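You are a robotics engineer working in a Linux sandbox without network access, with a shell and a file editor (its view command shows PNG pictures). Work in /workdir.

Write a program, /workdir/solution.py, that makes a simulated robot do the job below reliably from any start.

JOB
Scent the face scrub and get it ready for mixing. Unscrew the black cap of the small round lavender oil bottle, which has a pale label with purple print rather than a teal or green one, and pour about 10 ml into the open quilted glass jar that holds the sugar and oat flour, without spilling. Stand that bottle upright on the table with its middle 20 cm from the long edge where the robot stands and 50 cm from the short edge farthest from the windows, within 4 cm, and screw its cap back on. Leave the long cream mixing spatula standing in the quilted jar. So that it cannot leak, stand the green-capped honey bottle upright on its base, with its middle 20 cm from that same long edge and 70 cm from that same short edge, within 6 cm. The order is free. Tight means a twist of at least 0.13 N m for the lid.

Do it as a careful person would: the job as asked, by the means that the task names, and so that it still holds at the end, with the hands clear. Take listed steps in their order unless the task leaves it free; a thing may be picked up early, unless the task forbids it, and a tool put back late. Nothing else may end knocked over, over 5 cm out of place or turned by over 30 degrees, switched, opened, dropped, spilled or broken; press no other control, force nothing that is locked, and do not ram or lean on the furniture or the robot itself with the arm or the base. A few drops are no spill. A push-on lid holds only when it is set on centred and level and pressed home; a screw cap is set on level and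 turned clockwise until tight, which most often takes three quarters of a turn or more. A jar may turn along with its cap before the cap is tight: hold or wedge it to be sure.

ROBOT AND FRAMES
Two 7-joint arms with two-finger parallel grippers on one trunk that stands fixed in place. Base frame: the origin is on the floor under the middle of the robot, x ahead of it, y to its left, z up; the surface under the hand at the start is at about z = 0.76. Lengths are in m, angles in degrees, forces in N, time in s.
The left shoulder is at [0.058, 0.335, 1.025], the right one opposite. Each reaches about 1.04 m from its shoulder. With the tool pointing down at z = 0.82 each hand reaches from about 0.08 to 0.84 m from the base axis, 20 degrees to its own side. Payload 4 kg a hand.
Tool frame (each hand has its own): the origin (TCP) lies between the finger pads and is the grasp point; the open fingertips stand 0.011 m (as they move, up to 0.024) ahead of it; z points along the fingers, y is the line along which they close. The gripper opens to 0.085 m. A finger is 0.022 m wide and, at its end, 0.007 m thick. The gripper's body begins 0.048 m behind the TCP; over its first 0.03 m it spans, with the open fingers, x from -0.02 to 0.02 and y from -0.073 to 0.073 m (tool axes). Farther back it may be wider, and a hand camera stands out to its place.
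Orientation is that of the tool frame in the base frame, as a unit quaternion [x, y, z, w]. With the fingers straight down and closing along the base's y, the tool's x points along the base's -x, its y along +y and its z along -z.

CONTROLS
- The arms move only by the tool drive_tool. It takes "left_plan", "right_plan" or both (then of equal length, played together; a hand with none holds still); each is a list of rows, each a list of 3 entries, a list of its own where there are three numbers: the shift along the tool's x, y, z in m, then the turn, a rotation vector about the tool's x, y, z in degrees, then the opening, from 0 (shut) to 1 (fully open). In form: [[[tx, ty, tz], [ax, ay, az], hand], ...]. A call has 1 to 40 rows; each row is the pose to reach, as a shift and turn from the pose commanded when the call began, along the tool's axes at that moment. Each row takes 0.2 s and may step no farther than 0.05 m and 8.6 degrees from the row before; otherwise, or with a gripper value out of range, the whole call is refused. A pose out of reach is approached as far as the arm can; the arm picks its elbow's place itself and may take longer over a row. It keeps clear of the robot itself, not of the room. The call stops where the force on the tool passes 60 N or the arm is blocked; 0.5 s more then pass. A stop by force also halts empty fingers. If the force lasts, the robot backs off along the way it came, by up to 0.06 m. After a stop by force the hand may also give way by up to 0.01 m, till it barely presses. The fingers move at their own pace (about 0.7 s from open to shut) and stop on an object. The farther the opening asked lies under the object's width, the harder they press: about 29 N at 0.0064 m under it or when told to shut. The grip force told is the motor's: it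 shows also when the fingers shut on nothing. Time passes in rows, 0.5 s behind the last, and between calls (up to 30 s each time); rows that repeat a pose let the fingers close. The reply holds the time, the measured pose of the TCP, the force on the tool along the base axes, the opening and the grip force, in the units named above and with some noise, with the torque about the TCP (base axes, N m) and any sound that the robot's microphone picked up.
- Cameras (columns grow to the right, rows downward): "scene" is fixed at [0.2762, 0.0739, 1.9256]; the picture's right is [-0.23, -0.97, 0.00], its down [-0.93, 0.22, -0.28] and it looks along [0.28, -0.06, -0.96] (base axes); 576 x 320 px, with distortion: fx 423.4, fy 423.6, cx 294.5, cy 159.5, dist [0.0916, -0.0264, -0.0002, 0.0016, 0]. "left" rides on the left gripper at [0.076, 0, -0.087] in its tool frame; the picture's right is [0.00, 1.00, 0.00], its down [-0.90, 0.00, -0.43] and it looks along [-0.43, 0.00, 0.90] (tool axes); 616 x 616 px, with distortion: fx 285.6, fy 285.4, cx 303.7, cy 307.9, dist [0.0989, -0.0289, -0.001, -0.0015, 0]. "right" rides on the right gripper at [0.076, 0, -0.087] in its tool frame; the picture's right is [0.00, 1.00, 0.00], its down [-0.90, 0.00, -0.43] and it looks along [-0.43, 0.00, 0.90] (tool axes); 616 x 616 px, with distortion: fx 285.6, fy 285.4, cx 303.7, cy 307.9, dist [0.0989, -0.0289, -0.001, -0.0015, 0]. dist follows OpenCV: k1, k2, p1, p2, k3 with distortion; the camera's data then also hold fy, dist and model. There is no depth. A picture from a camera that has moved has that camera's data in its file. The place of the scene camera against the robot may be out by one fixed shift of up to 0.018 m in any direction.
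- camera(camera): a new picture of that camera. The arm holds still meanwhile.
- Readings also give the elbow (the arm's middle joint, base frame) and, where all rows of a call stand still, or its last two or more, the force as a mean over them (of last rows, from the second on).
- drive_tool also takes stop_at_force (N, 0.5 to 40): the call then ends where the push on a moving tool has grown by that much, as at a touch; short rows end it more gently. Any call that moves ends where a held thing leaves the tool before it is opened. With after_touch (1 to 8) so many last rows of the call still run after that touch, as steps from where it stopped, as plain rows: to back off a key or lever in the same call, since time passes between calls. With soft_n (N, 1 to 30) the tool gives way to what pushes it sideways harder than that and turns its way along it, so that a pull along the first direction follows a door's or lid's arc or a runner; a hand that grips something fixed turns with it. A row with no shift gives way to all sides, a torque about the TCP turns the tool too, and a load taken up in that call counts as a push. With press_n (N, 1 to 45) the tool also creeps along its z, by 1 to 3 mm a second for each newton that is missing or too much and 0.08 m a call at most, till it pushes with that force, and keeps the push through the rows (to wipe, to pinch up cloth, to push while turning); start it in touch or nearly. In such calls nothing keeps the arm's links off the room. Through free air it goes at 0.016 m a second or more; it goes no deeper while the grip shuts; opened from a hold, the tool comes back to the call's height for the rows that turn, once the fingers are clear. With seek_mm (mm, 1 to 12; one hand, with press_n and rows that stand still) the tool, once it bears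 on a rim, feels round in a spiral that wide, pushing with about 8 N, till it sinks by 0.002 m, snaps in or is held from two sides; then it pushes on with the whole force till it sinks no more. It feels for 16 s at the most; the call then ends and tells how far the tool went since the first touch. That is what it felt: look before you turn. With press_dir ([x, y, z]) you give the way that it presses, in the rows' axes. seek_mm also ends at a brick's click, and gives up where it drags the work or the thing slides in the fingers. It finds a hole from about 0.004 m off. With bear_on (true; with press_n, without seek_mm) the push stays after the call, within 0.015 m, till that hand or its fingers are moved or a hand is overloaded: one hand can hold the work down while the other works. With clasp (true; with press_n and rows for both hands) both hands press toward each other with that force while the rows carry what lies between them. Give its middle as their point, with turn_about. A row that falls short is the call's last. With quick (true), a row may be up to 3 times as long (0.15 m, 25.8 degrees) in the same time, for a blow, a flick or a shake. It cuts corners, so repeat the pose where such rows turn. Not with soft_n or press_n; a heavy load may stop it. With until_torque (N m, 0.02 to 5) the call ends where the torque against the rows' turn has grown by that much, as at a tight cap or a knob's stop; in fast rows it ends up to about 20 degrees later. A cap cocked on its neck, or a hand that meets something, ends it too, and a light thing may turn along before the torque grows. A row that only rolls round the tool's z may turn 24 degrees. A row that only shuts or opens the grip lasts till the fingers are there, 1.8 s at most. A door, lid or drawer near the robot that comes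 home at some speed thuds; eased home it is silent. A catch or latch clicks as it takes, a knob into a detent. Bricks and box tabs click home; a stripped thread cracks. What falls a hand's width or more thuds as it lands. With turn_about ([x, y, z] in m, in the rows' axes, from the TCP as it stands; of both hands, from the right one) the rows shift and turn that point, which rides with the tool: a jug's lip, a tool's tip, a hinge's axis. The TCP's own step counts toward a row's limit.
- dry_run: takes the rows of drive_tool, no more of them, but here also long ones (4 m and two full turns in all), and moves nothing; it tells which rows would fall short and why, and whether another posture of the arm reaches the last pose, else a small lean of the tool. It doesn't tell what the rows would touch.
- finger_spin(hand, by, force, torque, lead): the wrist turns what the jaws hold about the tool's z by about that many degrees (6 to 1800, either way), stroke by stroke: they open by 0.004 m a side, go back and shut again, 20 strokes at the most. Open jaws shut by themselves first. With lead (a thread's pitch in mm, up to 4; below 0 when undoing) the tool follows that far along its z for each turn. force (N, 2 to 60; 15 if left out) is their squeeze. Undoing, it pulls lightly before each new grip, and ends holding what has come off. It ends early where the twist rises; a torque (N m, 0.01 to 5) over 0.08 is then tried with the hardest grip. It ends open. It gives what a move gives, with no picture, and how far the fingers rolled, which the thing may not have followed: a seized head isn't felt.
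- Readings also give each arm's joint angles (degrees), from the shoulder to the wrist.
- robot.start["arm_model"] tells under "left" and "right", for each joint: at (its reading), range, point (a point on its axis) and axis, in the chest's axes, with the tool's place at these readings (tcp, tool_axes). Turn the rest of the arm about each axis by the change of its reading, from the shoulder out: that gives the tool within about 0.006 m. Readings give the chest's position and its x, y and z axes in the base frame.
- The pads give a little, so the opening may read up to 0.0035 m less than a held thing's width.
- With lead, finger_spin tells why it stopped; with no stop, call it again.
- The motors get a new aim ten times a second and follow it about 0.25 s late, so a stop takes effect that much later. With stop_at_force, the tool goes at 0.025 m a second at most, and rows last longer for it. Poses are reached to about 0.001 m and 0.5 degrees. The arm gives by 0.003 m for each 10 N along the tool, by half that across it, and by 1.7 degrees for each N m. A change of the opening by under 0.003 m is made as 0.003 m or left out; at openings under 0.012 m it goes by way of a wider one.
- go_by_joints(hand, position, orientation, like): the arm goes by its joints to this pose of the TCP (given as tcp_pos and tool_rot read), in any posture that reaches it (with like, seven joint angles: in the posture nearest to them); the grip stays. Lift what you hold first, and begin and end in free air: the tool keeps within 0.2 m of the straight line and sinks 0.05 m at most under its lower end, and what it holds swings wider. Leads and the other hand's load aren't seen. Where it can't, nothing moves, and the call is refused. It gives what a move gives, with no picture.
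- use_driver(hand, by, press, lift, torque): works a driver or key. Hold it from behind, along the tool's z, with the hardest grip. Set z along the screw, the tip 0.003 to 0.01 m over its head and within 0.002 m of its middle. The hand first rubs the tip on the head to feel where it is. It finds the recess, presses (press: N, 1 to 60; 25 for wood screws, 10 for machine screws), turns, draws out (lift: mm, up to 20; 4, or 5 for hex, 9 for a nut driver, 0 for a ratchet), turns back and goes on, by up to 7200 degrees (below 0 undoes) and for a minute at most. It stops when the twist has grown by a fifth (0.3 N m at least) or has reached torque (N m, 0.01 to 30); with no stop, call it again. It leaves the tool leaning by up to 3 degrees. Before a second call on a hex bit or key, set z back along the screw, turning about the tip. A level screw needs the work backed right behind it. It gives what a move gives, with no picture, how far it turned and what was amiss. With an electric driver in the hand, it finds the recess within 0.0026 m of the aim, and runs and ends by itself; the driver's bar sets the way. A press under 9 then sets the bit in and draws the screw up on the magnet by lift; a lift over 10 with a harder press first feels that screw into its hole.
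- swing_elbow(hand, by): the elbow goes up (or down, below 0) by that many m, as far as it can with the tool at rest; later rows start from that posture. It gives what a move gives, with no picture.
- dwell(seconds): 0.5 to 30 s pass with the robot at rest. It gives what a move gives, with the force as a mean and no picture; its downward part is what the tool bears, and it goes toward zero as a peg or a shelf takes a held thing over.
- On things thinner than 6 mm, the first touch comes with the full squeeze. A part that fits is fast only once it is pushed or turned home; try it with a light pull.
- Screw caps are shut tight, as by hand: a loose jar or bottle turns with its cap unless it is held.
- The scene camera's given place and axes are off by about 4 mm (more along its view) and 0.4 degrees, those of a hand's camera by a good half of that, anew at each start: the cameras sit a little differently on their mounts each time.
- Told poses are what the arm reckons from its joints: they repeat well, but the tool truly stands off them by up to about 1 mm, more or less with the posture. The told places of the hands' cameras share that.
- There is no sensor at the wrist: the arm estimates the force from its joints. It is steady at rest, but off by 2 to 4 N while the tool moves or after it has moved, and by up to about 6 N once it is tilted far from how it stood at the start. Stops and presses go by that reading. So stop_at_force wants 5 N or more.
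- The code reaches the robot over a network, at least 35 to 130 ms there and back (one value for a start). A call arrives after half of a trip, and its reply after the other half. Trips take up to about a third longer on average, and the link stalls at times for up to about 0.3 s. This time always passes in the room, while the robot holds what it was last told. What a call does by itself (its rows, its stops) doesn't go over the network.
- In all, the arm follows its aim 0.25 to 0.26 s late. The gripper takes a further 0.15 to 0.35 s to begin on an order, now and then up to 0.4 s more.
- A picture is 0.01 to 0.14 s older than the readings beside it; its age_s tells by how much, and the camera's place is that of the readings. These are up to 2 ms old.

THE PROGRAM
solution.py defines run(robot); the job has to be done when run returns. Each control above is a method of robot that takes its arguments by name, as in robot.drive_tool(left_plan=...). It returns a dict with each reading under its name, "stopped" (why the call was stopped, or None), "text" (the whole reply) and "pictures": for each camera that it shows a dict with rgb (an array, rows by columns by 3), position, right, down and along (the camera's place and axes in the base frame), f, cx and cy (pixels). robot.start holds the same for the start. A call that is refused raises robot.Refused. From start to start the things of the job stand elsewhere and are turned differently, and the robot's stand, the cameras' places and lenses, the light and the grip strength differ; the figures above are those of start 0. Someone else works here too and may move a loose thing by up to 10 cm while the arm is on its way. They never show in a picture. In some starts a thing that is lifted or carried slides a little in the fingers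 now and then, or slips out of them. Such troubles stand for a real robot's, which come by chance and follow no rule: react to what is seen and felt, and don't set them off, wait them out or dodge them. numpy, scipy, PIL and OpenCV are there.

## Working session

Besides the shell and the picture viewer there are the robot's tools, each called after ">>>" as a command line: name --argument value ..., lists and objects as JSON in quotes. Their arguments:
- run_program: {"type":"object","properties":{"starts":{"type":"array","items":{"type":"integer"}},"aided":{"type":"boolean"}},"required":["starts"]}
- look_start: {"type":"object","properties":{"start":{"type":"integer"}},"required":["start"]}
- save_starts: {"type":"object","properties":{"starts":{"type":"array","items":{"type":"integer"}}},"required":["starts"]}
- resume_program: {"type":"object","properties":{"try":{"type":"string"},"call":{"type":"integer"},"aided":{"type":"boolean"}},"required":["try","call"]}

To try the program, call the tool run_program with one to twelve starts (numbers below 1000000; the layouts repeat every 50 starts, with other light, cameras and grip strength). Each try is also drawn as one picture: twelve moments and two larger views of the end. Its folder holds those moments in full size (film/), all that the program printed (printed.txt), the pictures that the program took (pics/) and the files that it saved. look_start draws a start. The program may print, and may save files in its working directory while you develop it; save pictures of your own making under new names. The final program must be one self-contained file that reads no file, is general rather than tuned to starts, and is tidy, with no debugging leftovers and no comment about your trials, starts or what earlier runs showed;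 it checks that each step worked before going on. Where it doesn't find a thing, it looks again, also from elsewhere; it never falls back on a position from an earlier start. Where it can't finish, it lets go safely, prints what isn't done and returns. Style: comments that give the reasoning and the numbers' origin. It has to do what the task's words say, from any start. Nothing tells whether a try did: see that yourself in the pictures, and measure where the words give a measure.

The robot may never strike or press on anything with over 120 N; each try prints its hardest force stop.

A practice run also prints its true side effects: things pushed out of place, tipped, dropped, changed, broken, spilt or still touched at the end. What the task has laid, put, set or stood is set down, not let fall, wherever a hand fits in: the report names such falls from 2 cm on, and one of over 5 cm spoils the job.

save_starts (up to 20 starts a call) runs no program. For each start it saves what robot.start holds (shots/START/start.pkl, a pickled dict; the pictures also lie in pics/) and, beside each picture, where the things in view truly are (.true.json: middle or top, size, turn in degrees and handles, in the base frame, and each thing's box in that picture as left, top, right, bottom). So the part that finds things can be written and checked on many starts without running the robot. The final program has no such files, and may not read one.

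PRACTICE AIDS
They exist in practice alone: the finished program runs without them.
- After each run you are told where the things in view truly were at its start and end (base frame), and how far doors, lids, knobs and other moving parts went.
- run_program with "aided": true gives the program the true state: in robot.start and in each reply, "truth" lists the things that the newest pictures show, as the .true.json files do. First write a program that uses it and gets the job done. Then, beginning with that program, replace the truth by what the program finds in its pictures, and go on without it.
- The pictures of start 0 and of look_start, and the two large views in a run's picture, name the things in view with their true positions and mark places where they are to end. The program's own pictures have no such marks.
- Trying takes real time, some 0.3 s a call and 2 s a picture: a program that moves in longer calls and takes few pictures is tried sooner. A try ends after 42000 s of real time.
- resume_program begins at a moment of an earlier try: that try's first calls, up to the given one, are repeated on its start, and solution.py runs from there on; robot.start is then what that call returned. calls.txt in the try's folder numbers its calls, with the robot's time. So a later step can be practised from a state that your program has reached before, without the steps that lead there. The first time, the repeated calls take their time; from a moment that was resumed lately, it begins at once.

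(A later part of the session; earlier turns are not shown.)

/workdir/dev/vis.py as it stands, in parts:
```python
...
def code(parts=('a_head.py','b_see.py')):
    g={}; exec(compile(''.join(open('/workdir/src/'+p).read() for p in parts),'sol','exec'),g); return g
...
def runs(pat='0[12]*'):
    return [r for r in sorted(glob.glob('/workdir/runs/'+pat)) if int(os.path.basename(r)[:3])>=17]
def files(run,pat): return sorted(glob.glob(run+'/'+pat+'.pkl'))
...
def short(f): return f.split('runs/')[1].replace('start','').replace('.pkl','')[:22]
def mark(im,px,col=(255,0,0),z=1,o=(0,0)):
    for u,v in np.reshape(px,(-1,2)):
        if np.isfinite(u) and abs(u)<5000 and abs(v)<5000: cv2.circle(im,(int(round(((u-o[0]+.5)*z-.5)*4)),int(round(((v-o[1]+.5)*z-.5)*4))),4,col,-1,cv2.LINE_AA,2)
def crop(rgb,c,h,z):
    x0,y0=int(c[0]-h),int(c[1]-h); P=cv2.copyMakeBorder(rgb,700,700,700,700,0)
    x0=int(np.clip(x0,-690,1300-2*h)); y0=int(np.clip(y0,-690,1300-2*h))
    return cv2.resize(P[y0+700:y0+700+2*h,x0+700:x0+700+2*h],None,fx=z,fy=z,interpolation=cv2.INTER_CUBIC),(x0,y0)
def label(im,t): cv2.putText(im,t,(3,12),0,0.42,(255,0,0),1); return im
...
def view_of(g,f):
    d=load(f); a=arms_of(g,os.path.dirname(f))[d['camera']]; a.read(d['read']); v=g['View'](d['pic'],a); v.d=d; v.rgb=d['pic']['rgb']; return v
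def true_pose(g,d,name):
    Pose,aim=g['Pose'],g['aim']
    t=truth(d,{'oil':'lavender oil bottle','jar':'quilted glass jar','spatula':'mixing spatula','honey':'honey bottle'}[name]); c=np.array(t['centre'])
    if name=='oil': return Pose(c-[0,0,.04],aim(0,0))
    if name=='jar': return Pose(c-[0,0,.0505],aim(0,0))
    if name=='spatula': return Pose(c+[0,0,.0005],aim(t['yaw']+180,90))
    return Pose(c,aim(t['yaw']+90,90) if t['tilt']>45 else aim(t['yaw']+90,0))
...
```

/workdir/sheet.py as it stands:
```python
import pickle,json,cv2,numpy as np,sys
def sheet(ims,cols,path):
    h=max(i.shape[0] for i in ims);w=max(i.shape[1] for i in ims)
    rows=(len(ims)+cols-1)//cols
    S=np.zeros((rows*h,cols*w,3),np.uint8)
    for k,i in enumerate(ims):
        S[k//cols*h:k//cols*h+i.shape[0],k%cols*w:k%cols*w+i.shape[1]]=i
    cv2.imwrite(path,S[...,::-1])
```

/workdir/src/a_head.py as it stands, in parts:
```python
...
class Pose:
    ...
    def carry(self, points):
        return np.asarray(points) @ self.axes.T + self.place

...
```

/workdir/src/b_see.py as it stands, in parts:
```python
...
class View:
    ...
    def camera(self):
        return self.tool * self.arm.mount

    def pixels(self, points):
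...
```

```bash
cd /workdir; cat src/d_job.py
```

```text
# ----------------------------------------------------------------------------- the job

GRIP_HEIGHT, GRIP_DEPTH = 0.016, 0.005      # the holder's TCP: over the base, short of the axis
CAP_GRIP = 0.086                            # TCP over the base: the tips just pass the cap's foot
OIL_BALLS = np.r_[rod([0.012, 0, 0], [0.045, 0, 0], OIL_RADIUS + 0.001),
                  rod([0.06, 0, 0], [0.072, 0, 0], 0.011)]
SPATULA_BALLS = rod([-SPATULA_HALF, 0, 0], [SPATULA_HALF, 0, 0], 0.004)
HONEY_BALLS = np.r_[rod([-0.065, -0.011, 0], [0.015, -0.011, 0], HONEY_THICK / 2),
                    rod([-0.065, 0.011, 0], [0.015, 0.011, 0], HONEY_THICK / 2),
                    rod([0.045, 0, 0], [0.085, 0, 0], 0.02)]

# Places from which the hands' cameras cover the table: (side, TCP, azimuth, dip).
OUTLOOKS = ((-1, (0.42, -0.30, 1.10), 0, 70), (-1, (0.52, -0.14, 1.08), 0, 42),
            (1, (0.40, 0.45, 1.10), 0, 95), (1, (0.46, 0.30, 1.06), 0, 48))
MORE_OUTLOOKS = ((-1, (0.60, -0.10, 1.04), 10, 60), (1, (0.45, 0.15, 1.08), -10, 75),
                 (-1, (0.55, -0.40, 1.04), 0, 55), (1, (0.55, 0.40, 1.04), -10, 65),
                 (-1, (0.40, -0.10, 1.08), 0, 90), (1, (0.38, 0.55, 1.18), 0, 100))


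def with_load(width, grasp, balls):
    """The shape of a hand that holds a thing; grasp is the tool's pose in the thing's frame."""
    return np.r_[hand_balls(width), carried(grasp.inverse(), balls)]


def azimuth_of_pose(pose):
    """The azimuth that aim() takes for these axes."""
    return azimuth_of(pose.axes[:, 1]) + 90


class Job(Workspace):
    def __init__(self, robot):
        super().__init__(robot)
        self.known = {}

    # ------------------------------------------------------------------------ looking

    def look(self, arm):
        return View(self.robot.camera(camera=arm.name)['pictures'][arm.name], arm)

    def note(self, name, pose):
        """Keep where a thing is, and the posts that the arms have to go around."""
        self.known[name] = pose
        if name == 'jar':
            self.posts[name] = [(*pose.place[:2], JAR_RADIUS, TABLE + JAR_HEIGHT)]
        elif name in ('honey', 'oil'):
            balls = carried(pose, HONEY_BALLS if name == 'honey' else OIL_BALLS)
            self.posts[name] = [(x, y, radius, z + radius) for x, y, z, radius in balls]

    def outlook(self, side, place, azimuth, dip):
        arm = self.left if side > 0 else self.right
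        self.go(arm, Pose(place, aim(azimuth, dip)))
        return self.look(arm)

    def survey(self):
        views = [self.outlook(*outlook) for outlook in OUTLOOKS]
        for outlook in MORE_OUTLOOKS + (None,):
            for name, find in FINDERS.items():
                pose = None if name in self.known else find(views)
                if pose is not None:
                    self.note(name, pose)
            if len(self.known) == len(FINDERS) or outlook is None:
                break
            views.append(self.outlook(*outlook))
            self.park(self.left if outlook[0] > 0 else self.right)
        self.posts['bottles'] = find_other_bottles(views, self.known.get('oil'))

    def search(self, name):
        """Look for a thing from one outlook after the other, the nearest to its last place first."""
        last = self.known.pop(name, None)
        arms = [arm for arm in (self.left, self.right) if arm.load is None]
        outlooks = [outlook for outlook in OUTLOOKS + MORE_OUTLOOKS
                    if outlook[0] in [arm.side for arm in arms]]
        if last is not None:
            outlooks.sort(key=lambda outlook: apart(last.place - heading(0) * 0.22, outlook[1]))
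        views = []
        for arm in arms:
            self.park(arm)
        for outlook in outlooks:
            views.append(self.outlook(*outlook))
            self.park(self.left if outlook[0] > 0 else self.right)
            pose = FINDERS[name](views[-2:]) if len(views) > 1 else None
            if pose is not None:
                self.note(name, pose)
                return pose
        raise Trouble(f'the {name} was seen from none of {len(views)} places')

    def place_of(self, name):
        return self.known[name] if name in self.known else self.search(name)

    def goal(self, distances):
        """The point on the table at these distances from its near and its left edge."""
        return self.place_of('corner').carry([distances[0], -distances[1], 0.0])

    # ------------------------------------------------------------- taking and putting down

    def hover_over(self, name, make_plans):
        """Bring a hand over a thing and look again, until the thing is where the plan expects it."""
        for _ in range(6):
            pose = self.place_of(name)
            plan = self.choose(make_plans(pose))
            if plan is None:
                raise Trouble(f'no hand can take the {name} at {pose.place.round(2)}')
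            self.travel(plan.arm, plan.way, plan.opening)
            seen = FINDERS[name]([self.look(plan.arm)], pose)
            if seen is None:
                self.search(name)
                continue
            self.note(name, seen)
            distance, angle = seen.gap_to(pose)
            same = self.choose((fresh for fresh in make_plans(seen) if fresh.key == plan.key), near=True)
            if distance < 0.008 and angle < 6 and same is not None and len(same.way) == 1:
                plan.arm.move(same.way[0][0])
                return same
        raise Trouble(f'the {name} was somewhere else at each look')

    def take(self, name, plan, least, most):
        """Go down from the hover and grip. The opening tells whether the thing is in the fingers."""
        arm, hover = plan.arm, plan.legs[0].poses[0]
        if name == 'spatula':
            # It is so thin that the tips must all but touch the table: feel for the table, then
            # rise by the 0.001 m that the tips advance as they shut and 0.001 m more.
            arm.move(plan.grasp.raised(0.008), step=0.01, touch=8)
            felt = arm.move(plan.grasp.raised(-0.006), step=0.0015, touch=6)
            blocked = not felt or arm.pose.place[2] > plan.grasp.place[2] + 0.004
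            arm.move(arm.pose.raised(0.002))
        else:
            blocked = arm.move(plan.grasp, step=0.01, touch=8)
        self.look(arm)
        if not blocked:
            arm.grip(0)
        if blocked or not arm.holds(least, most):
            width = arm.width
            arm.grip(plan.opening)
            arm.move(hover, step=0.015)
            raise Trouble(f'the hand met something on its way down to the {name}' if blocked
                          else f'the fingers shut to {width:.3f} m, which is not the {name}')
        arm.load = plan.load
        plan.limits = (least, most)
        self.posts.pop(name, None)

    def carry(self, name, plan, poses, **pace):
        """Carry a thing through the poses, feeling after each that it is still there."""
        arm = plan.arm
        for pose in poses:
            arm.move(pose, **pace)
            self.look(arm)
            if not arm.holds(*plan.limits):
                arm.grip(plan.opening)
                self.known[name] = pose * plan.hold.inverse()
                self.search(name)
                raise Trouble(f'the {name} slipped out of the fingers')

    @staticmethod
    def set_down(plan):
        """Lower what is held until it bears, however far it has slid, then let go and leave."""
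        arm = plan.arm
        if not arm.move(plan.down.raised(-0.02), step=0.002, touch=6):
            print('No support was felt; the hand is lower than the thing needs, so it lets go.')
        arm.grip(plan.opening)
        sunk = arm.pose.place - plan.down.place
        arm.move(*[pose.moved(sunk) for pose in plan.leave], step=0.015)

    # ------------------------------------------------------------------------- the oil

    def oil_plans(self, arm, bottle, targets):
        """Take the bottle by its cap and carry it upright to one of the target poses.

        The hand leans back toward its shoulder as far as its reach asks. It leans about the
        line between the pads, so that they still lie flat on the cap.
        """
        for lean, skew, target in itertools.product((0, 7, 14, 21, 28), (0, 20, -20, 40, -40), targets):
            start = Pose(bottle.place, aim(arm.bearing(bottle.place) + skew, 0))
            hold = Pose([CAP_GRIP - 0.014, 0, 0], pitch(90 - lean)).backed(0.014)
            grasp, end, shape = start * hold, target * hold, with_load(0.024, hold, OIL_BALLS)
            path = [self.cruising(grasp, shape), self.cruising(end, shape), end]
            legs = [Leg([grasp.backed(0.065), grasp], hand_balls(0.047), ('oil',), margin=0.003),
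                    Leg(path[:1], shape, ('oil',), margin=0.003), Leg(path[1:], shape, ('oil',))]
            yield SimpleNamespace(arm=arm, key=(lean, skew), opening=0.55, hold=hold, grasp=grasp,
                                  load=carried(hold.inverse(), OIL_BALLS), path=path, legs=legs)

    def stand_oil(self, plan, place):
        """Stand the bottle that hangs by its cap at that place."""
        arm = plan.arm
        plan.down = Pose(place, aim(azimuth_of_pose(arm.pose), 0)) * plan.hold
        plan.leave = [plan.down.backed(0.065)]
        way = self.way_to(arm, [Leg([plan.down.raised(0.02), plan.down], arm.shape())])
        if way is None:
            raise Trouble('there is no clear way to the place for the oil bottle')
        self.carry('oil', plan, [pose for pose, _ in way], step=0.025)
        self.set_down(plan)
        self.note('oil', Pose(place, aim(0, 0)))

    def move_oil(self, place):
        """Stand the capped bottle at that place."""
        arm = self.left if self.place_of('oil').place[1] > -0.05 else self.right
        target = Pose(place + UP * 0.02, aim(arm.bearing(place), 0))
        plan = self.hover_over('oil', lambda bottle: self.oil_plans(arm, bottle, [target]))
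        self.take('oil', plan, 0.02, 0.027)
        self.carry('oil', plan, plan.path[:2], step=0.025)
        self.stand_oil(plan, place)

    def meeting(self, holder):
        """The upright bottle's pose where the hands meet, high enough for the holder's wrist.

        The holder points across the robot's front, since its arm could not fold enough for a
        level hand that points straight ahead so near the body.
        """
        for height in (0.125, 0.15, 0.175):
            bottle = Pose(over((0.52, -holder.side * 0.08), height), aim(-holder.side * 70, 0))
            tool = bottle * Pose([GRIP_HEIGHT, 0, -GRIP_DEPTH], np.eye(3))
            posts = [post for name in ('jar', 'honey') for post in self.posts.get(name, [])]
            if all(room_to_posts(carried(pose, hand_balls(0.07)), posts) > 0.02
                   for pose in (tool, tool.backed(0.12))):
                break
        return bottle, tool

    def open_oil(self, holder):
        """Pass the bottle to the holder and unscrew the cap, which stays in the other hand."""
        capper = self.other(holder)
        bottle, tool = self.meeting(holder)
        standoff = tool.backed(0.10)
        wait = standoff.moved([0, holder.side * 0.2, 0.08])
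        self.park(capper)
        plan = self.choose([SimpleNamespace(
            arm=holder, legs=[Leg([wait, standoff, tool], hand_balls(0.07), ('arm', 'oil'))])])
        if plan is None:
            raise Trouble('the holding hand has no way to the meeting place')
        self.travel(holder, plan.way, 0.82)
        # The two pairs of pads stand crosswise, so each centres the bottle for the other.
        crosswise = Pose(bottle.place, aim(holder.side * 20, 0))
        plan = self.hover_over('oil', lambda pose: self.oil_plans(capper, pose, [crosswise]))
        self.take('oil', plan, 0.02, 0.027)
        self.carry('oil', plan, plan.path, step=0.025)
        capper.settle(plan.path[-1])
        holder.move(standoff)
        self.look(holder)
        holder.move(tool, step=0.02)
        holder.settle(tool)
        holder.grip(0)
        if not holder.holds(0.028, 0.034):
            holder.grip(0.82)
            holder.move(standoff)
            raise Trouble('the holding hand did not get the bottle')
        holder.load = carried(tool.inverse() * bottle, OIL_BALLS)
        upright = crosswise * Pose([CAP_GRIP, 0, 0], pitch(90))
        capper.grip(0.55)
        capper.move(upright.raised(0.04))
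        self.look(holder)
        self.look(capper)
        capper.move(upright, step=0.015)
        capper.grip(0)
        self.look(holder)
        # The thread's pitch is 0.003 m, and the cap comes off after three quarters of a turn.
        reply = capper.read(self.robot.finger_spin(hand=capper.name, by=-720, force=30, lead=-3))
        if 'come off' not in reply['text']:
            raise Trouble('the cap did not come off')
        capper.load = rod([0, 0, 0.012], [0, 0, 0.014], CAP_RADIUS)
        off = capper.pose
        capper.move(off.raised(0.04), step=0.015)
        self.look(holder)
        self.look(capper)
        capper.roll_to(upright.axes)
        capper.move(Pose(off.place + [0, capper.side * 0.28, 0.09], upright.axes))
        return SimpleNamespace(holder=holder, capper=capper, bottle=bottle, plan=plan,
                               upright=Pose([*off.place[:2], upright.place[2]], upright.axes),
                               held=tool.inverse() * bottle)

    def inspect_oil(self, pair):
        """Measure how the open bottle sits in the holder and how much oil it holds.

        The hand dips, so that its camera sees the bottle against the bare table.
        """
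        holder, views = pair.holder, []
        for azimuth, dip in ((85, 30), (75, 20)):
            pose = Pose(pair.bottle.place + [-0.03, holder.side * 0.08, 0.03], aim(-holder.side * azimuth, dip))
            holder.move(pose, swing=6)
            self.robot.dwell(seconds=1.0)
            views.append(self.look(holder))
        pair.held = fit_held_bottle(views, pair.held)
        holder.load = carried(pair.held, OIL_BALLS)
        return oil_volume(views, pair.held)

    def pour_plans(self, pair, jar, tilt):
        """The holder points at the jar and rolls about its own axis, which costs no reach."""
        holder = pair.holder
        shape = np.r_[hand_balls(0.031), carried(pair.held, OIL_BALLS)]
        for skew, dip, side in itertools.product((0, 20, -20, 40, -40), (12, 20), (-1, 1)):
            azimuth = holder.bearing(jar.place) + skew
            poses = {angle: pouring_pose(jar.place, azimuth, dip, side * holder.side, angle, pair.held)
                     for angle in np.r_[np.arange(44.0, tilt - 0.5, 2.0), tilt]}
            hover = poses[44.0].raised(0.035)
            stage = self.cruising(Pose(hover.backed(0.08).place, aim(azimuth, dip)), shape)
            legs = [Leg([stage, hover], shape), Leg(list(poses.values()), shape, ('jar',))]
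            yield SimpleNamespace(arm=holder, key=(skew, dip, side), legs=legs, stage=stage,
                                  hover=hover, poses=poses)

    def pour(self, pair, tilt):
        holder = pair.holder
        plan = self.choose(self.pour_plans(pair, self.known['jar'], tilt))
        if plan is None:
            raise Trouble('the holding hand cannot reach the jar')
        self.travel(holder, plan.way)
        seen = find_jar([self.look(holder)], self.known['jar'])
        holder.move(plan.hover, swing=6)
        seen = find_jar([self.look(holder)], self.known['jar'])
        poses = list(plan.poses.values())
        holder.move(poses[0], step=0.015)
        self.look(holder)
        # 2 degrees a row: brisk enough that the oil leaves the lip instead of running down the neck.
        holder.move(*poses)
        self.robot.dwell(seconds=2.5)
        self.look(holder)
        holder.move(*poses[-3::-2], plan.hover, plan.stage)
        self.look(holder)

    def return_holder(self, pair):
        holder = pair.holder
        self.go(holder, Pose(pair.bottle.place + [-0.03, holder.side * 0.08, 0.05], aim(-holder.side * 75, 20)))

    def close_oil(self, pair):
        holder, capper = pair.holder, pair.capper
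        tool = pair.bottle * pair.held.inverse()
        holder.move(tool, swing=6)
        holder.settle(tool)
        on_rim = pair.upright.raised(MOUTH - CAP_FOOT)
        capper.move(on_rim.raised(0.04))
        self.look(holder)
        self.look(capper)
        capper.move(on_rim.raised(0.005), step=0.015)
        self.look(holder)
        reply = capper.drive([[[0, 0, 0], [0, 0, 0], 0]] * 3, press_n=8, seek_mm=6)
        print('seek', capper.pose.place - pair.upright.place, reply['stopped'])
        self.look(holder)
        reply = capper.read(self.robot.finger_spin(hand=capper.name, by=720, force=30, lead=3, torque=0.3))
        print('spin', reply['fingers rolled'], reply['text'][-60:])
        self.look(holder)
        plan = pair.plan
        plan.hold = Pose([CAP_GRIP, 0, 0], pitch(90))
        capper.grip(0.55)
        capper.roll_to(pair.upright.axes)
        capper.move(Pose(capper.pose.place, pair.upright.axes))
        capper.grip(0)
        capper.load = carried(plan.hold.inverse(), OIL_BALLS)
        holder.grip(0.82)
        holder.move(holder.pose.backed(0.10))
        self.look(holder)
        holder.move(holder.pose.moved([0, holder.side * 0.12, 0.06]))
        self.stand_oil(plan, self.goal(OIL_GOAL))
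        self.look(capper)

    def do_oil(self):
        jar = self.place_of('jar')
        holder = self.right
        pair = self.open_oil(holder)
        before = self.inspect_oil(pair)
        self.pour(pair, tilt_to_keep(before - DOSE))
        self.return_holder(pair)
        after = self.inspect_oil(pair)
        self.close_oil(pair)

    # --------------------------------------------------------------------- the spatula

    @staticmethod
    def spatula_hold(along, extra, roll=0.0, yaw=0.0):
        """The tool's pose on the spatula: the lowest corner of the shut tips is level with its underside."""
        axes = turn([0, 0, yaw]) @ pitch(extra) @ turn([roll, 0, 0])
        tip = axes[:, 2] * fingertip(0.013)
        corner = 0.011 * abs(axes[2, 0]) + 0.0135 * abs(axes[2, 1])
        return Pose([along, 0, SPATULA_THICK / 2 - corner] - tip, axes)

    def spatula_plans(self, spatula):
        """Pinch the handle, pitch the hand up so that the blade hangs, and lower it into the jar.

        The hand dips past the vertical at the grasp by as much as it dips under the horizontal
        at the jar. If no hand can do that, the spatula is first laid down in easier reach.
        """
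        jar = self.place_of('jar')
        arms = sorted((self.right, self.left), key=lambda arm: apart(arm.shoulder, spatula.place))
        for roll, arm, extra, skew in itertools.product((0, 6, -6, 12, -12), arms, (15, 8, 25),
                                                        (0, 20, -20, 40, -40, 60)):
            hold = self.spatula_hold(0.045, extra, roll)
            grasp, shape = spatula * hold, with_load(0.013, hold, SPATULA_BALLS)
            hold = self.spatula_hold(0.045, extra)      # lifted, it lies flat on the pads
            azimuth = arm.bearing(jar.place) + skew
            down = Pose(over(jar.place, SPATULA_HALF + 0.008), aim(azimuth, 0)) * hold
            top = down.raised(JAR_HEIGHT + 0.012)
            swing_at = over(arm.shoulder + heading(arm.bearing(jar.place)) * 0.5, 0.24)
            swing_out = over(arm.shoulder + heading(arm.bearing(jar.place)) * 0.62, 0.27)
            lifted = self.cruising(grasp, shape)
            path = [lifted, *by_quarters(lifted, Pose(swing_at, aim(arm.bearing(jar.place), 90 + extra))),
                    Pose(swing_out, aim(arm.bearing(jar.place), extra)), top]
            leave = [down.backed(0.06), down.backed(0.09).raised(0.05)]
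            legs = [Leg([grasp.backed(0.075), grasp], hand_balls(0.034), margin=0.004),
                    Leg(path[:1], shape, margin=0.004), Leg(path[1:], shape, margin=0.008),
                    Leg([down], hand_balls(0.013)), Leg(leave, hand_balls(0.034), margin=0.008)]
            yield SimpleNamespace(arm=arm, key=(arm.name, roll, extra, skew), opening=0.4, hold=hold,
                                  grasp=grasp, load=carried(hold.inverse(), SPATULA_BALLS), path=path,
                                  down=down, leave=leave, legs=legs, final=True)
        for roll, arm, extra, yaw, along in itertools.product(
                (0, 7, -7, 14, -14), arms, (0, -15, -30, -42), (0, 180), (0.0, 0.045, -0.035)):
            hold = self.spatula_hold(along, extra, roll, yaw)
            grasp, shape = spatula * hold, with_load(0.013, hold, SPATULA_BALLS)
            for place in ((0.16, 0.85), (0.16, 1.05)):
                target = Pose(self.goal(place) + UP * SPATULA_THICK / 2, aim(azimuth_of_pose(spatula), 90))
                down = target * hold
                path = [self.cruising(grasp, shape), self.cruising(down, shape), down.raised(0.015)]
                legs = [Leg([grasp.backed(0.075), grasp], hand_balls(0.034), margin=0.004),
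                        Leg(path[:1], shape, margin=0.004), Leg(path[1:] + [down], shape, margin=0.04)]
                yield SimpleNamespace(arm=arm, key=(arm.name, roll, extra, yaw, along, place), opening=0.4,
                                      hold=hold, grasp=grasp, load=carried(hold.inverse(), SPATULA_BALLS),
                                      path=path, down=down, leave=[down.backed(0.075)], legs=legs,
                                      final=False, target=target)

    def do_spatula(self):
        for _ in range(2):
            for arm in (self.left, self.right):
                self.park(arm)
            plan = self.hover_over('spatula', self.spatula_plans)
            self.take('spatula', plan, 0.006, 0.02)
            self.carry('spatula', plan, plan.path, step=0.03, swing=7)
            self.set_down(plan)
            self.look(plan.arm)
            if plan.final:
                self.posts['spatula'] = [(*self.known['jar'].place[:2], 0.06, TABLE + 0.19)]
                return
            self.note('spatula', plan.target)

    # ----------------------------------------------------------------------- the honey

    def honey_plans(self, honey, stand=True):
        """Grip the lying bottle across its width, bring it low over the table and pitch it up.

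        To end above the table, the hand must dip past the vertical at the grasp, which needs
        more reach than a far bottle allows. That one is first laid down at the goal.
        """
        goal = self.goal(HONEY_GOAL)
        for final, margin in itertools.product((True, False) if stand else (False,), (0.012, 0.003)):
            extras = (20, 12, 30) if final else (0, -8, -15, -22, -30, 15)
            grips = ((0.0, 0), (0.015, 0)) + (() if final else ((0.015, 12), (0.015, -12)))
            for (along, roll), extra, skew, arm in itertools.product(
                    grips, extras, (55, 40, 70, -55, -40, -70, 25, 85), (self.right, self.left)):
                hold = Pose([along, 0, -0.005], turn([roll, 0, 0]) @ pitch(extra))
                grasp, shape = honey * hold, with_load(0.074, hold, HONEY_BALLS)
                azimuth = arm.bearing(goal) - arm.side * skew
                lying = Pose(over(goal, HONEY_THICK / 2), aim(azimuth, 90))
                # While it is pitched up, its lower edge stays 0.02 m over the table.
                rising = [Pose(over(goal, 0.02 - HONEY_BASE * np.cos(np.radians(dip))
                                    + HONEY_THICK / 2 * np.sin(np.radians(dip))), aim(azimuth, dip)) * hold
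                          for dip in (60, 30, 0)]
                down = rising[-1].raised(-0.02) if final else lying * hold
                leave = [down.backed(0.06), down.backed(0.07).raised(0.04)]
                lifted = grasp.raised(0.03)
                for aside in (0.0, 0.04, -0.04):
                    path = [lifted, lifted.moved(honey.axes[:, 1] * aside), (lying * hold).raised(0.03)]
                    path += rising if final else []
                    legs = [Leg([grasp.backed(0.085), grasp], hand_balls(FULL_OPENING), ('honey',), margin=margin),
                            Leg(path + [down], shape, ('honey',), margin=margin),
                            Leg(leave, hand_balls(FULL_OPENING), ('honey',))]
                    if not final:
                        again = lying * Pose([0, 0, -0.005], pitch(20))
                        legs.append(Leg([again.backed(0.085), again], hand_balls(FULL_OPENING), ('honey',)))
                    yield SimpleNamespace(arm=arm, key=(arm.name, along, roll, extra, skew, aside), opening=1.0,
                                          hold=hold, grasp=grasp, load=carried(hold.inverse(), HONEY_BALLS),
                                          path=path, down=down, leave=leave, legs=legs, final=final,
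                                          target=down * hold.inverse())

    def shift_honey(self, stand):
        for arm in (self.left, self.right):
            self.park(arm)
        plan = self.hover_over('honey', lambda honey: self.honey_plans(honey, stand))
        self.take('honey', plan, 0.06, 0.08)
        self.carry('honey', plan, plan.path, step=0.025, swing=6)
        self.set_down(plan)
        self.note('honey', plan.target)
        self.look(plan.arm)
        return plan.final

    def do_honey(self):
        if not self.shift_honey(True):
            self.shift_honey(True)


def pouring_pose(jar, azimuth, dip, side, tilt, held):
    """The holder's pose for that tilt of the bottle, with the lip as low over the jar as it goes."""
    roll = np.degrees(np.arccos(np.cos(np.radians(tilt)) / np.cos(np.radians(dip))))
    axes = aim(azimuth, dip, side * roll)
    axis = axes[:, 0]
    lip = axis * MOUTH + unit(axis * axis[2] - UP) * LIP_RADIUS
    # The stream flies on a little, so the lip stays 0.003 m short of the jar's middle.
    bottle = Pose(over(jar, JAR_HEIGHT) - unit(axis * [1, 1, 0]) * 0.003 - lip, axes)
    tool = bottle * held.inverse()
    balls = np.r_[carried(tool, hand_balls(0.031)), carried(bottle, OIL_BALLS)]
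    rim = np.array([over(jar + heading(angle) * (JAR_RADIUS - 0.003), JAR_HEIGHT)
                    for angle in range(0, 360, 10)])
    reach = (balls[:, 3:] + 0.007) ** 2 - cdist(balls[:, :2], rim[:, :2]) ** 2
    rise = np.where(reach > 0, np.sqrt(np.abs(reach)) + rim[:, 2] - balls[:, 2:3], 0.0)
    return tool.raised(max(rise.max(), 0.008))


def run(robot):
    job = Job(robot)
    job.survey()
    oil = job.known['oil'].place
    for az in (0, -30):
        job.go(job.left, Pose(over(oil - heading(az) * 0.20, 0.15), aim(az, 22)), Pose(over(oil - heading(az) * 0.18, 0.17), aim(az, 35)))
        job.look(job.left)
    job.do_oil()
    if apart(job.known['jar'].place, job.known['honey'].place) < 0.18:
        job.shift_honey(False)
    job.do_spatula()
    job.do_honey()
    for arm in (job.left, job.right):
        job.park(arm)
    for outlook in OUTLOOKS:
        job.outlook(*outlook)
```

```bash
cd /workdir; cat dev/vis.py; cat dev/fake.py; cat pk.py; cat src/y_collect.py; ls runs | tr '\n' ' '; ls runs/020_start0
```

```text
"""offline harness: pictures with truth"""
import os,sys,glob,pickle,json,time
import numpy as np,cv2
from types import SimpleNamespace
sys.path.insert(0,'/workdir')
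from sheet import sheet
def code(parts=('a_head.py','b_see.py')):
    g={}; exec(compile(''.join(open('/workdir/src/'+p).read() for p in parts),'sol','exec'),g); return g
def load(f):
    d=pickle.load(open(f,'rb')); p=d['pic']; p['rgb']=cv2.imdecode(p['rgb'],cv2.IMREAD_COLOR); d['file']=f; return d
def runs(pat='0[12]*'):
    return [r for r in sorted(glob.glob('/workdir/runs/'+pat)) if int(os.path.basename(r)[:3])>=17]
def files(run,pat): return sorted(glob.glob(run+'/'+pat+'.pkl'))
def truth(d,name):
    t=d['truth'] or []
    for x in t:
        if x['name']==name: return x
    return d['all'].get(name)
def short(f): return f.split('runs/')[1].replace('start','').replace('.pkl','')[:22]
def mark(im,px,col=(255,0,0),z=1,o=(0,0)):
    for u,v in np.reshape(px,(-1,2)):
        if np.isfinite(u) and abs(u)<5000 and abs(v)<5000: cv2.circle(im,(int(round(((u-o[0]+.5)*z-.5)*4)),int(round(((v-o[1]+.5)*z-.5)*4))),4,col,-1,cv2.LINE_AA,2)
def crop(rgb,c,h,z):
    x0,y0=int(c[0]-h),int(c[1]-h); P=cv2.copyMakeBorder(rgb,700,700,700,700,0)
    x0=int(np.clip(x0,-690,1300-2*h)); y0=int(np.clip(y0,-690,1300-2*h))
    return cv2.resize(P[y0+700:y0+700+2*h,x0+700:x0+700+2*h],None,fx=z,fy=z,interpolation=cv2.INTER_CUBIC),(x0,y0)
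def label(im,t): cv2.putText(im,t,(3,12),0,0.42,(255,0,0),1); return im
_cal={}
def start_of(run):
    n=int(run.split('start')[1].split('/')[0]); f=f'/workdir/shots/{n}/start.pkl'
    return pickle.load(open(f if os.path.exists(f) else '/workdir/shots/0/start.pkl','rb'))
def arms_of(g,run,calibrate=True):
    if run not in _cal:
        st=start_of(run); A={h:g['Arm'](SimpleNamespace(start=st),h) for h in('left','right')}
        for f in (files(run,'00[24]*') if calibrate else []):
            d=load(f); a=A[d['camera']]; a.read(d['read']); g['calibrate'](a,g['View'](d['pic'],a))
        _cal[run]=A
    return _cal[run]
def view_of(g,f):
    d=load(f); a=arms_of(g,os.path.dirname(f))[d['camera']]; a.read(d['read']); v=g['View'](d['pic'],a); v.d=d; v.rgb=d['pic']['rgb']; return v
def true_pose(g,d,name):
    Pose,aim=g['Pose'],g['aim']
    t=truth(d,{'oil':'lavender oil bottle','jar':'quilted glass jar','spatula':'mixing spatula','honey':'honey bottle'}[name]); c=np.array(t['centre'])
    if name=='oil': return Pose(c-[0,0,.04],aim(0,0))
    if name=='jar': return Pose(c-[0,0,.0505],aim(0,0))
    if name=='spatula': return Pose(c+[0,0,.0005],aim(t['yaw']+180,90))
    return Pose(c,aim(t['yaw']+90,90) if t['tilt']>45 else aim(t['yaw']+90,0))
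def rectify(v,pose,xr,yr,z=0,res=0.0004):
    X,Y=np.meshgrid(np.arange(xr[1],xr[0],-res),np.arange(yr[0],yr[1],res),indexing='ij'); P=pose.carry(np.dstack([X,Y,0*X+z]))
    return cv2.remap(v.rgb,v.pixels(P).astype(np.float32),None,cv2.INTER_CUBIC)
"""kinematic stand-in for the robot: checks plans offline with true places"""
import os,pickle,json,sys,time,io,contextlib
import numpy as np
def load(parts):
    g={}; exec(compile(''.join(open('/workdir/src/'+p).read() for p in parts),'sol','exec'),g); return g
class Fake:
    class Refused(Exception): pass
    def __init__(s,g,n,edit=None):
        s.g=g; s.start=pickle.load(open(f'/workdir/shots/{n}/start.pkl','rb')); s.A={h:g['Arm'](s,h) for h in('left','right')}
        s.q={h:s.A[h].joints for h in s.A}; s.w={h:0.085 for h in s.A}; s.t=0; s.nj=0; s.T=T={}
        for c in('scene','left','right'):
            for t in json.load(open(f'/workdir/shots/{n}/pics/000_{c}.true.json'))['things']: T.setdefault(t['name'],t)
        if 'lavender oil bottle' not in T: T['lavender oil bottle']={'centre':list(np.array(T['honey bottle']['centre'])+[0.019,0.274,0.012])}
        if edit: edit(T)
        g['TRUTH']=T
    def reply(s,stopped=None):
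        r={'stopped':stopped,'text':'come off, rose to the torque','fingers rolled':270,'clock':s.t}
        for h,a in s.A.items():
            P=a.linkage(s.q[h])[0]; r[h+'_tcp_pos']=P.place; r[h+'_tool_rot']=s.g['Rotation'].from_matrix(P.axes).as_quat(); r[h+'_joint angles']=s.q[h]; r[h+'_gripper_width']=s.w[h]
        return r
    def drive_tool(s,left_plan=None,right_plan=None,stop_at_force=None,**kw):
        h='left' if left_plan else 'right'; rows=left_plan or right_plan; a=s.A[h]; g=s.g; P=a.linkage(s.q[h])[0]; last=g['Pose']([0,0,0],np.eye(3)); assert len(rows)<=40
        f=sys._getframe(); names=[]; loc={}
        while f: names.append(f.f_code.co_name); loc.setdefault(f.f_code.co_name,f.f_locals); f=f.f_back
        if 'seek_mm' in kw: rows=[[[0,0,0.016],[0,0,0],0]]
        stop=None
        if stop_at_force==6: rows=rows[:-10] if 'set_down' in names else rows[:-3]; stop='touch'
        for sh,rv,op in rows:
            row=g['Pose'](sh,g['turn'](rv)); d,an=last.gap_to(row); assert d<=0.05 and an<=8.6,(d,an); last=row
            for _ in range(4): s.q[h]=np.clip(a.toward(s.q[h],P*row)[0],a.limits[:,0],a.limits[:,1])
            if op>0: s.w[h]=op*0.085
            elif 'take' in names: s.w[h]={'oil':0.0236,'spatula':0.013,'honey':0.073}[loc['take']['name']]
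            elif s.w[h]>0.06 and ('open_oil' in names): s.w[h]=0.031
            elif 0.04<s.w[h]<0.05: s.w[h]=0.0236
        s.t+=0.5+0.2*len(rows)
        if 'set_down' in names and stop:
            p=loc['set_down']['plan']
            if hasattr(p,'target'):
                nm='honey bottle' if p.opening==1 else 'mixing spatula'; az=g['azimuth_of_pose'](p.target)
                s.T[nm]={'centre':p.target.place,'yaw':az-90 if p.opening==1 else az-180}
            elif p.opening==0.55: s.T['lavender oil bottle']={'centre':p.down.place}
            s.keys=getattr(s,'keys',[])+[p.key]
        return s.reply(stop)
    def go_by_joints(s,hand,like,**kw): s.q[hand]=np.array(like); s.t+=8; s.nj+=1; return s.reply()
    def finger_spin(s,**kw): s.t+=30; return s.reply()
    def dwell(s,seconds): s.t+=seconds; return s.reply()
    def camera(s,camera): return {'pictures':{camera:None}}
if __name__=='__main__':
    import traceback
    for n in map(int,sys.argv[1:]):
        g=load(['a_head.py','b_stub.py','c_move.py','d_job.py']+os.environ.get('X','').split()); r=Fake(g,n); t=time.time()
        try:
            with contextlib.redirect_stdout(io.StringIO()) as o: g['run'](r)
            res='ok '+' '.join(l for l in o.getvalue().split('\n') if l and not l.startswith(('seek','spin')))
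        except Exception as e: res=repr(e)+' '+'<'.join(f.name+':'+str(f.lineno) for f in traceback.extract_tb(e.__traceback__)[::-1])
        print(n,'t%.0f joints%d cpu%.1f'%(r.t,r.nj,time.time()-t),getattr(r,'keys',None),res,flush=True)
import sys,cv2,numpy as np,pickle
from sheet import sheet
def load(f):
    d=pickle.load(open(f,'rb')); p=d['pic']; p['rgb']=cv2.imdecode(p['rgb'],cv2.IMREAD_COLOR); return d
if __name__=='__main__':
    out,cols=sys.argv[1],int(sys.argv[2]); x0,y0,x1,y1=map(int,sys.argv[3].split(',')); z=float(sys.argv[4]); ims=[]
    for f in sys.argv[5:]:
        im=load(f)['pic']['rgb']
        im=cv2.resize(np.ascontiguousarray(im[y0:y1,x0:x1]),None,fx=z,fy=z,interpolation=cv2.INTER_CUBIC if z>1 else cv2.INTER_AREA); cv2.putText(im,f[5:].replace('start','')[:18],(4,14),0,0.45,(255,0,0),1); ims.append(im)
    sheet(ims,cols,out)


def run(robot):
    job = Job(robot)
    job.survey()
    oil = job.known['oil'].place
    job.go(job.left, *[Pose(over(oil - heading(0) * d, 0.16), aim(0, dip)) for d, dip in ((0.19, 45), (0.17, 50), (0.15, 55), (0.13, 60))])
    job.look(job.left)
    for name, plans in (('spatula', job.spatula_plans), ('honey', job.honey_plans)):
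        for arm in (job.left, job.right):
            job.park(arm)
        try:
            job.hover_over(name, plans)
        except Trouble as trouble:
            print(trouble)
    for arm in (job.left, job.right):
        job.park(arm)
    pair = job.open_oil(job.right)
    def inspect():
        holder = pair.holder
        for dz, azimuth, dip, roll in ((0.03, 75, 20, 0), (0.03, 75, 20, 40), (0.0, 70, 0, 0), (0.03, 70, 8, 0)):
            holder.move(Pose(pair.bottle.place + [-0.03, holder.side * 0.08, dz + 0.016], aim(-holder.side * azimuth, dip, roll)), swing=6)
            robot.dwell(seconds=1.0)
            job.look(holder)
    inspect()
    job.pour(pair, 83)
    job.return_holder(pair)
    inspect()
003_start3 004_start2 005_start2 006_start2 007_start2 008_start2 009_start2 010_start2 011_start2 012_start2 013_start2 014_start2 015_start2 016_start1 016_start3 017_start1 017_start3 018_start1 018_start3 019_start4 019_start5 019_start6 019_start7 019_start8 019_start9 020_start0 020_start10 020_start11 020_start12 020_start13 020_start14 020_start15 020_start16 020_start4 020_start6 020_start7 020_start9 001_outlook_r.pkl
002_outlook_r.pkl
003_outlook_l.pkl
004_outlook_l.pkl
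005_x_l.pkl
006_hover_over_r.pkl
007_hover_over_r.pkl
008_hover_over_l.pkl
009_take_l.pkl
010_carry_l.pkl
011_carry_l.pkl
012_carry_l.pkl
013_open_oil_r.pkl
014_open_oil_r.pkl
015_open_oil_l.pkl
016_open_oil_r.pkl
017_open_oil_r.pkl
018_open_oil_l.pkl
019_inspect_r.pkl
020_inspect_r.pkl
021_inspect_r.pkl
022_inspect_r.pkl
023_pour_r.pkl
024_pour_r.pkl
025_pour_r.pkl
026_pour_r.pkl
027_pour_r.pkl
028_inspect_r.pkl
029_inspect_r.pkl
030_inspect_r.pkl
031_inspect_r.pkl
calls.txt
film
film.png
log.txt
pics
printed.txt
solution.py
```

View /workdir/start0/pics/000_scene.png

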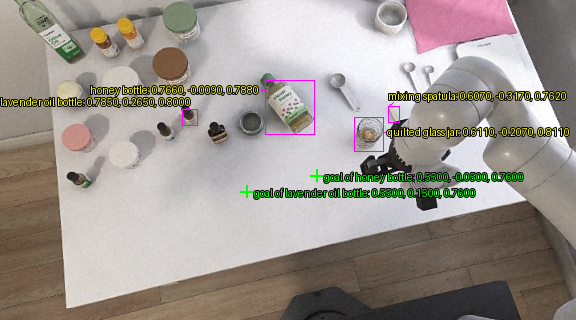

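```bash
cd /workdir; python pk.py v/a.png 3 0,0,616,616 1 runs/020_start0/00[1-6]*.pkl
```

```text
(no output)
```

View /workdir/v/a.png

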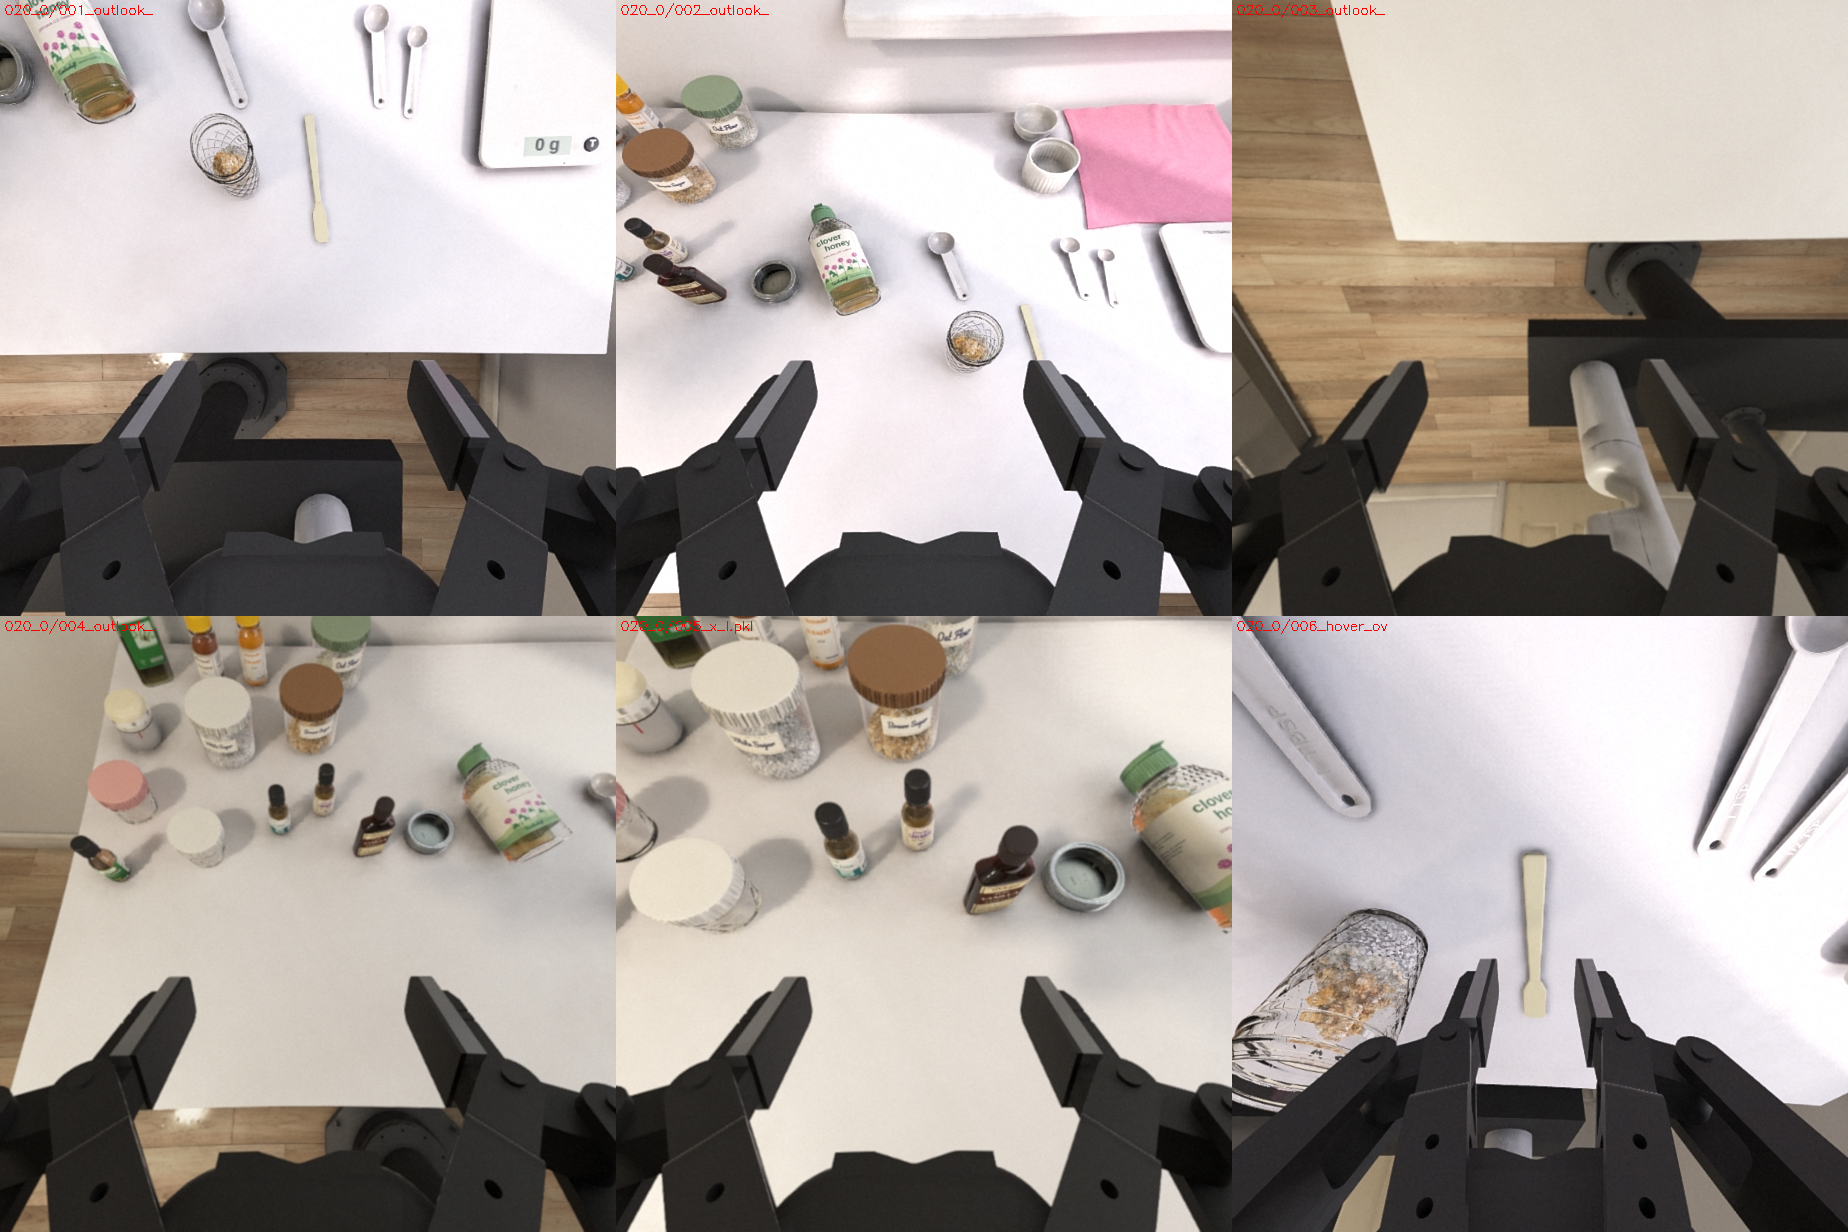

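```bash
cd /workdir; cat > t.py <<'E'
from dev.vis import *
g=code(); ims=[]
for r in runs('020_*')[:6]:
    for pat in ('001*','002*','024*','025*'):
        for f in files(r,pat):
            v=view_of(g,f); P=true_pose(g,v.d,'jar'); c=v.pixels(P.carry([0.06,0,0])); 
            h=int(0.075*285/np.linalg.norm(P.carry([0.07,0,0])-v.camera.place)); z=300/(2*h)
            im,o=crop(v.rgb,c,h,z); im=cv2.resize(im,(300,300))
            a=np.radians(np.arange(0,360,30))
            mark(im,v.pixels(P.carry(np.c_[0*a+0.101,0.030*np.cos(a),0.030*np.sin(a)])),z=z,o=o)
            mark(im,v.pixels(P.carry(np.c_[0*a+0.0,0.030*np.cos(a),0.030*np.sin(a)])),(0,0,255),z=z,o=o)
            ims.append(label(im,short(f)))
sheet(ims,6,'v/a.png')
E
python t.py
```

```text
(no output)
```

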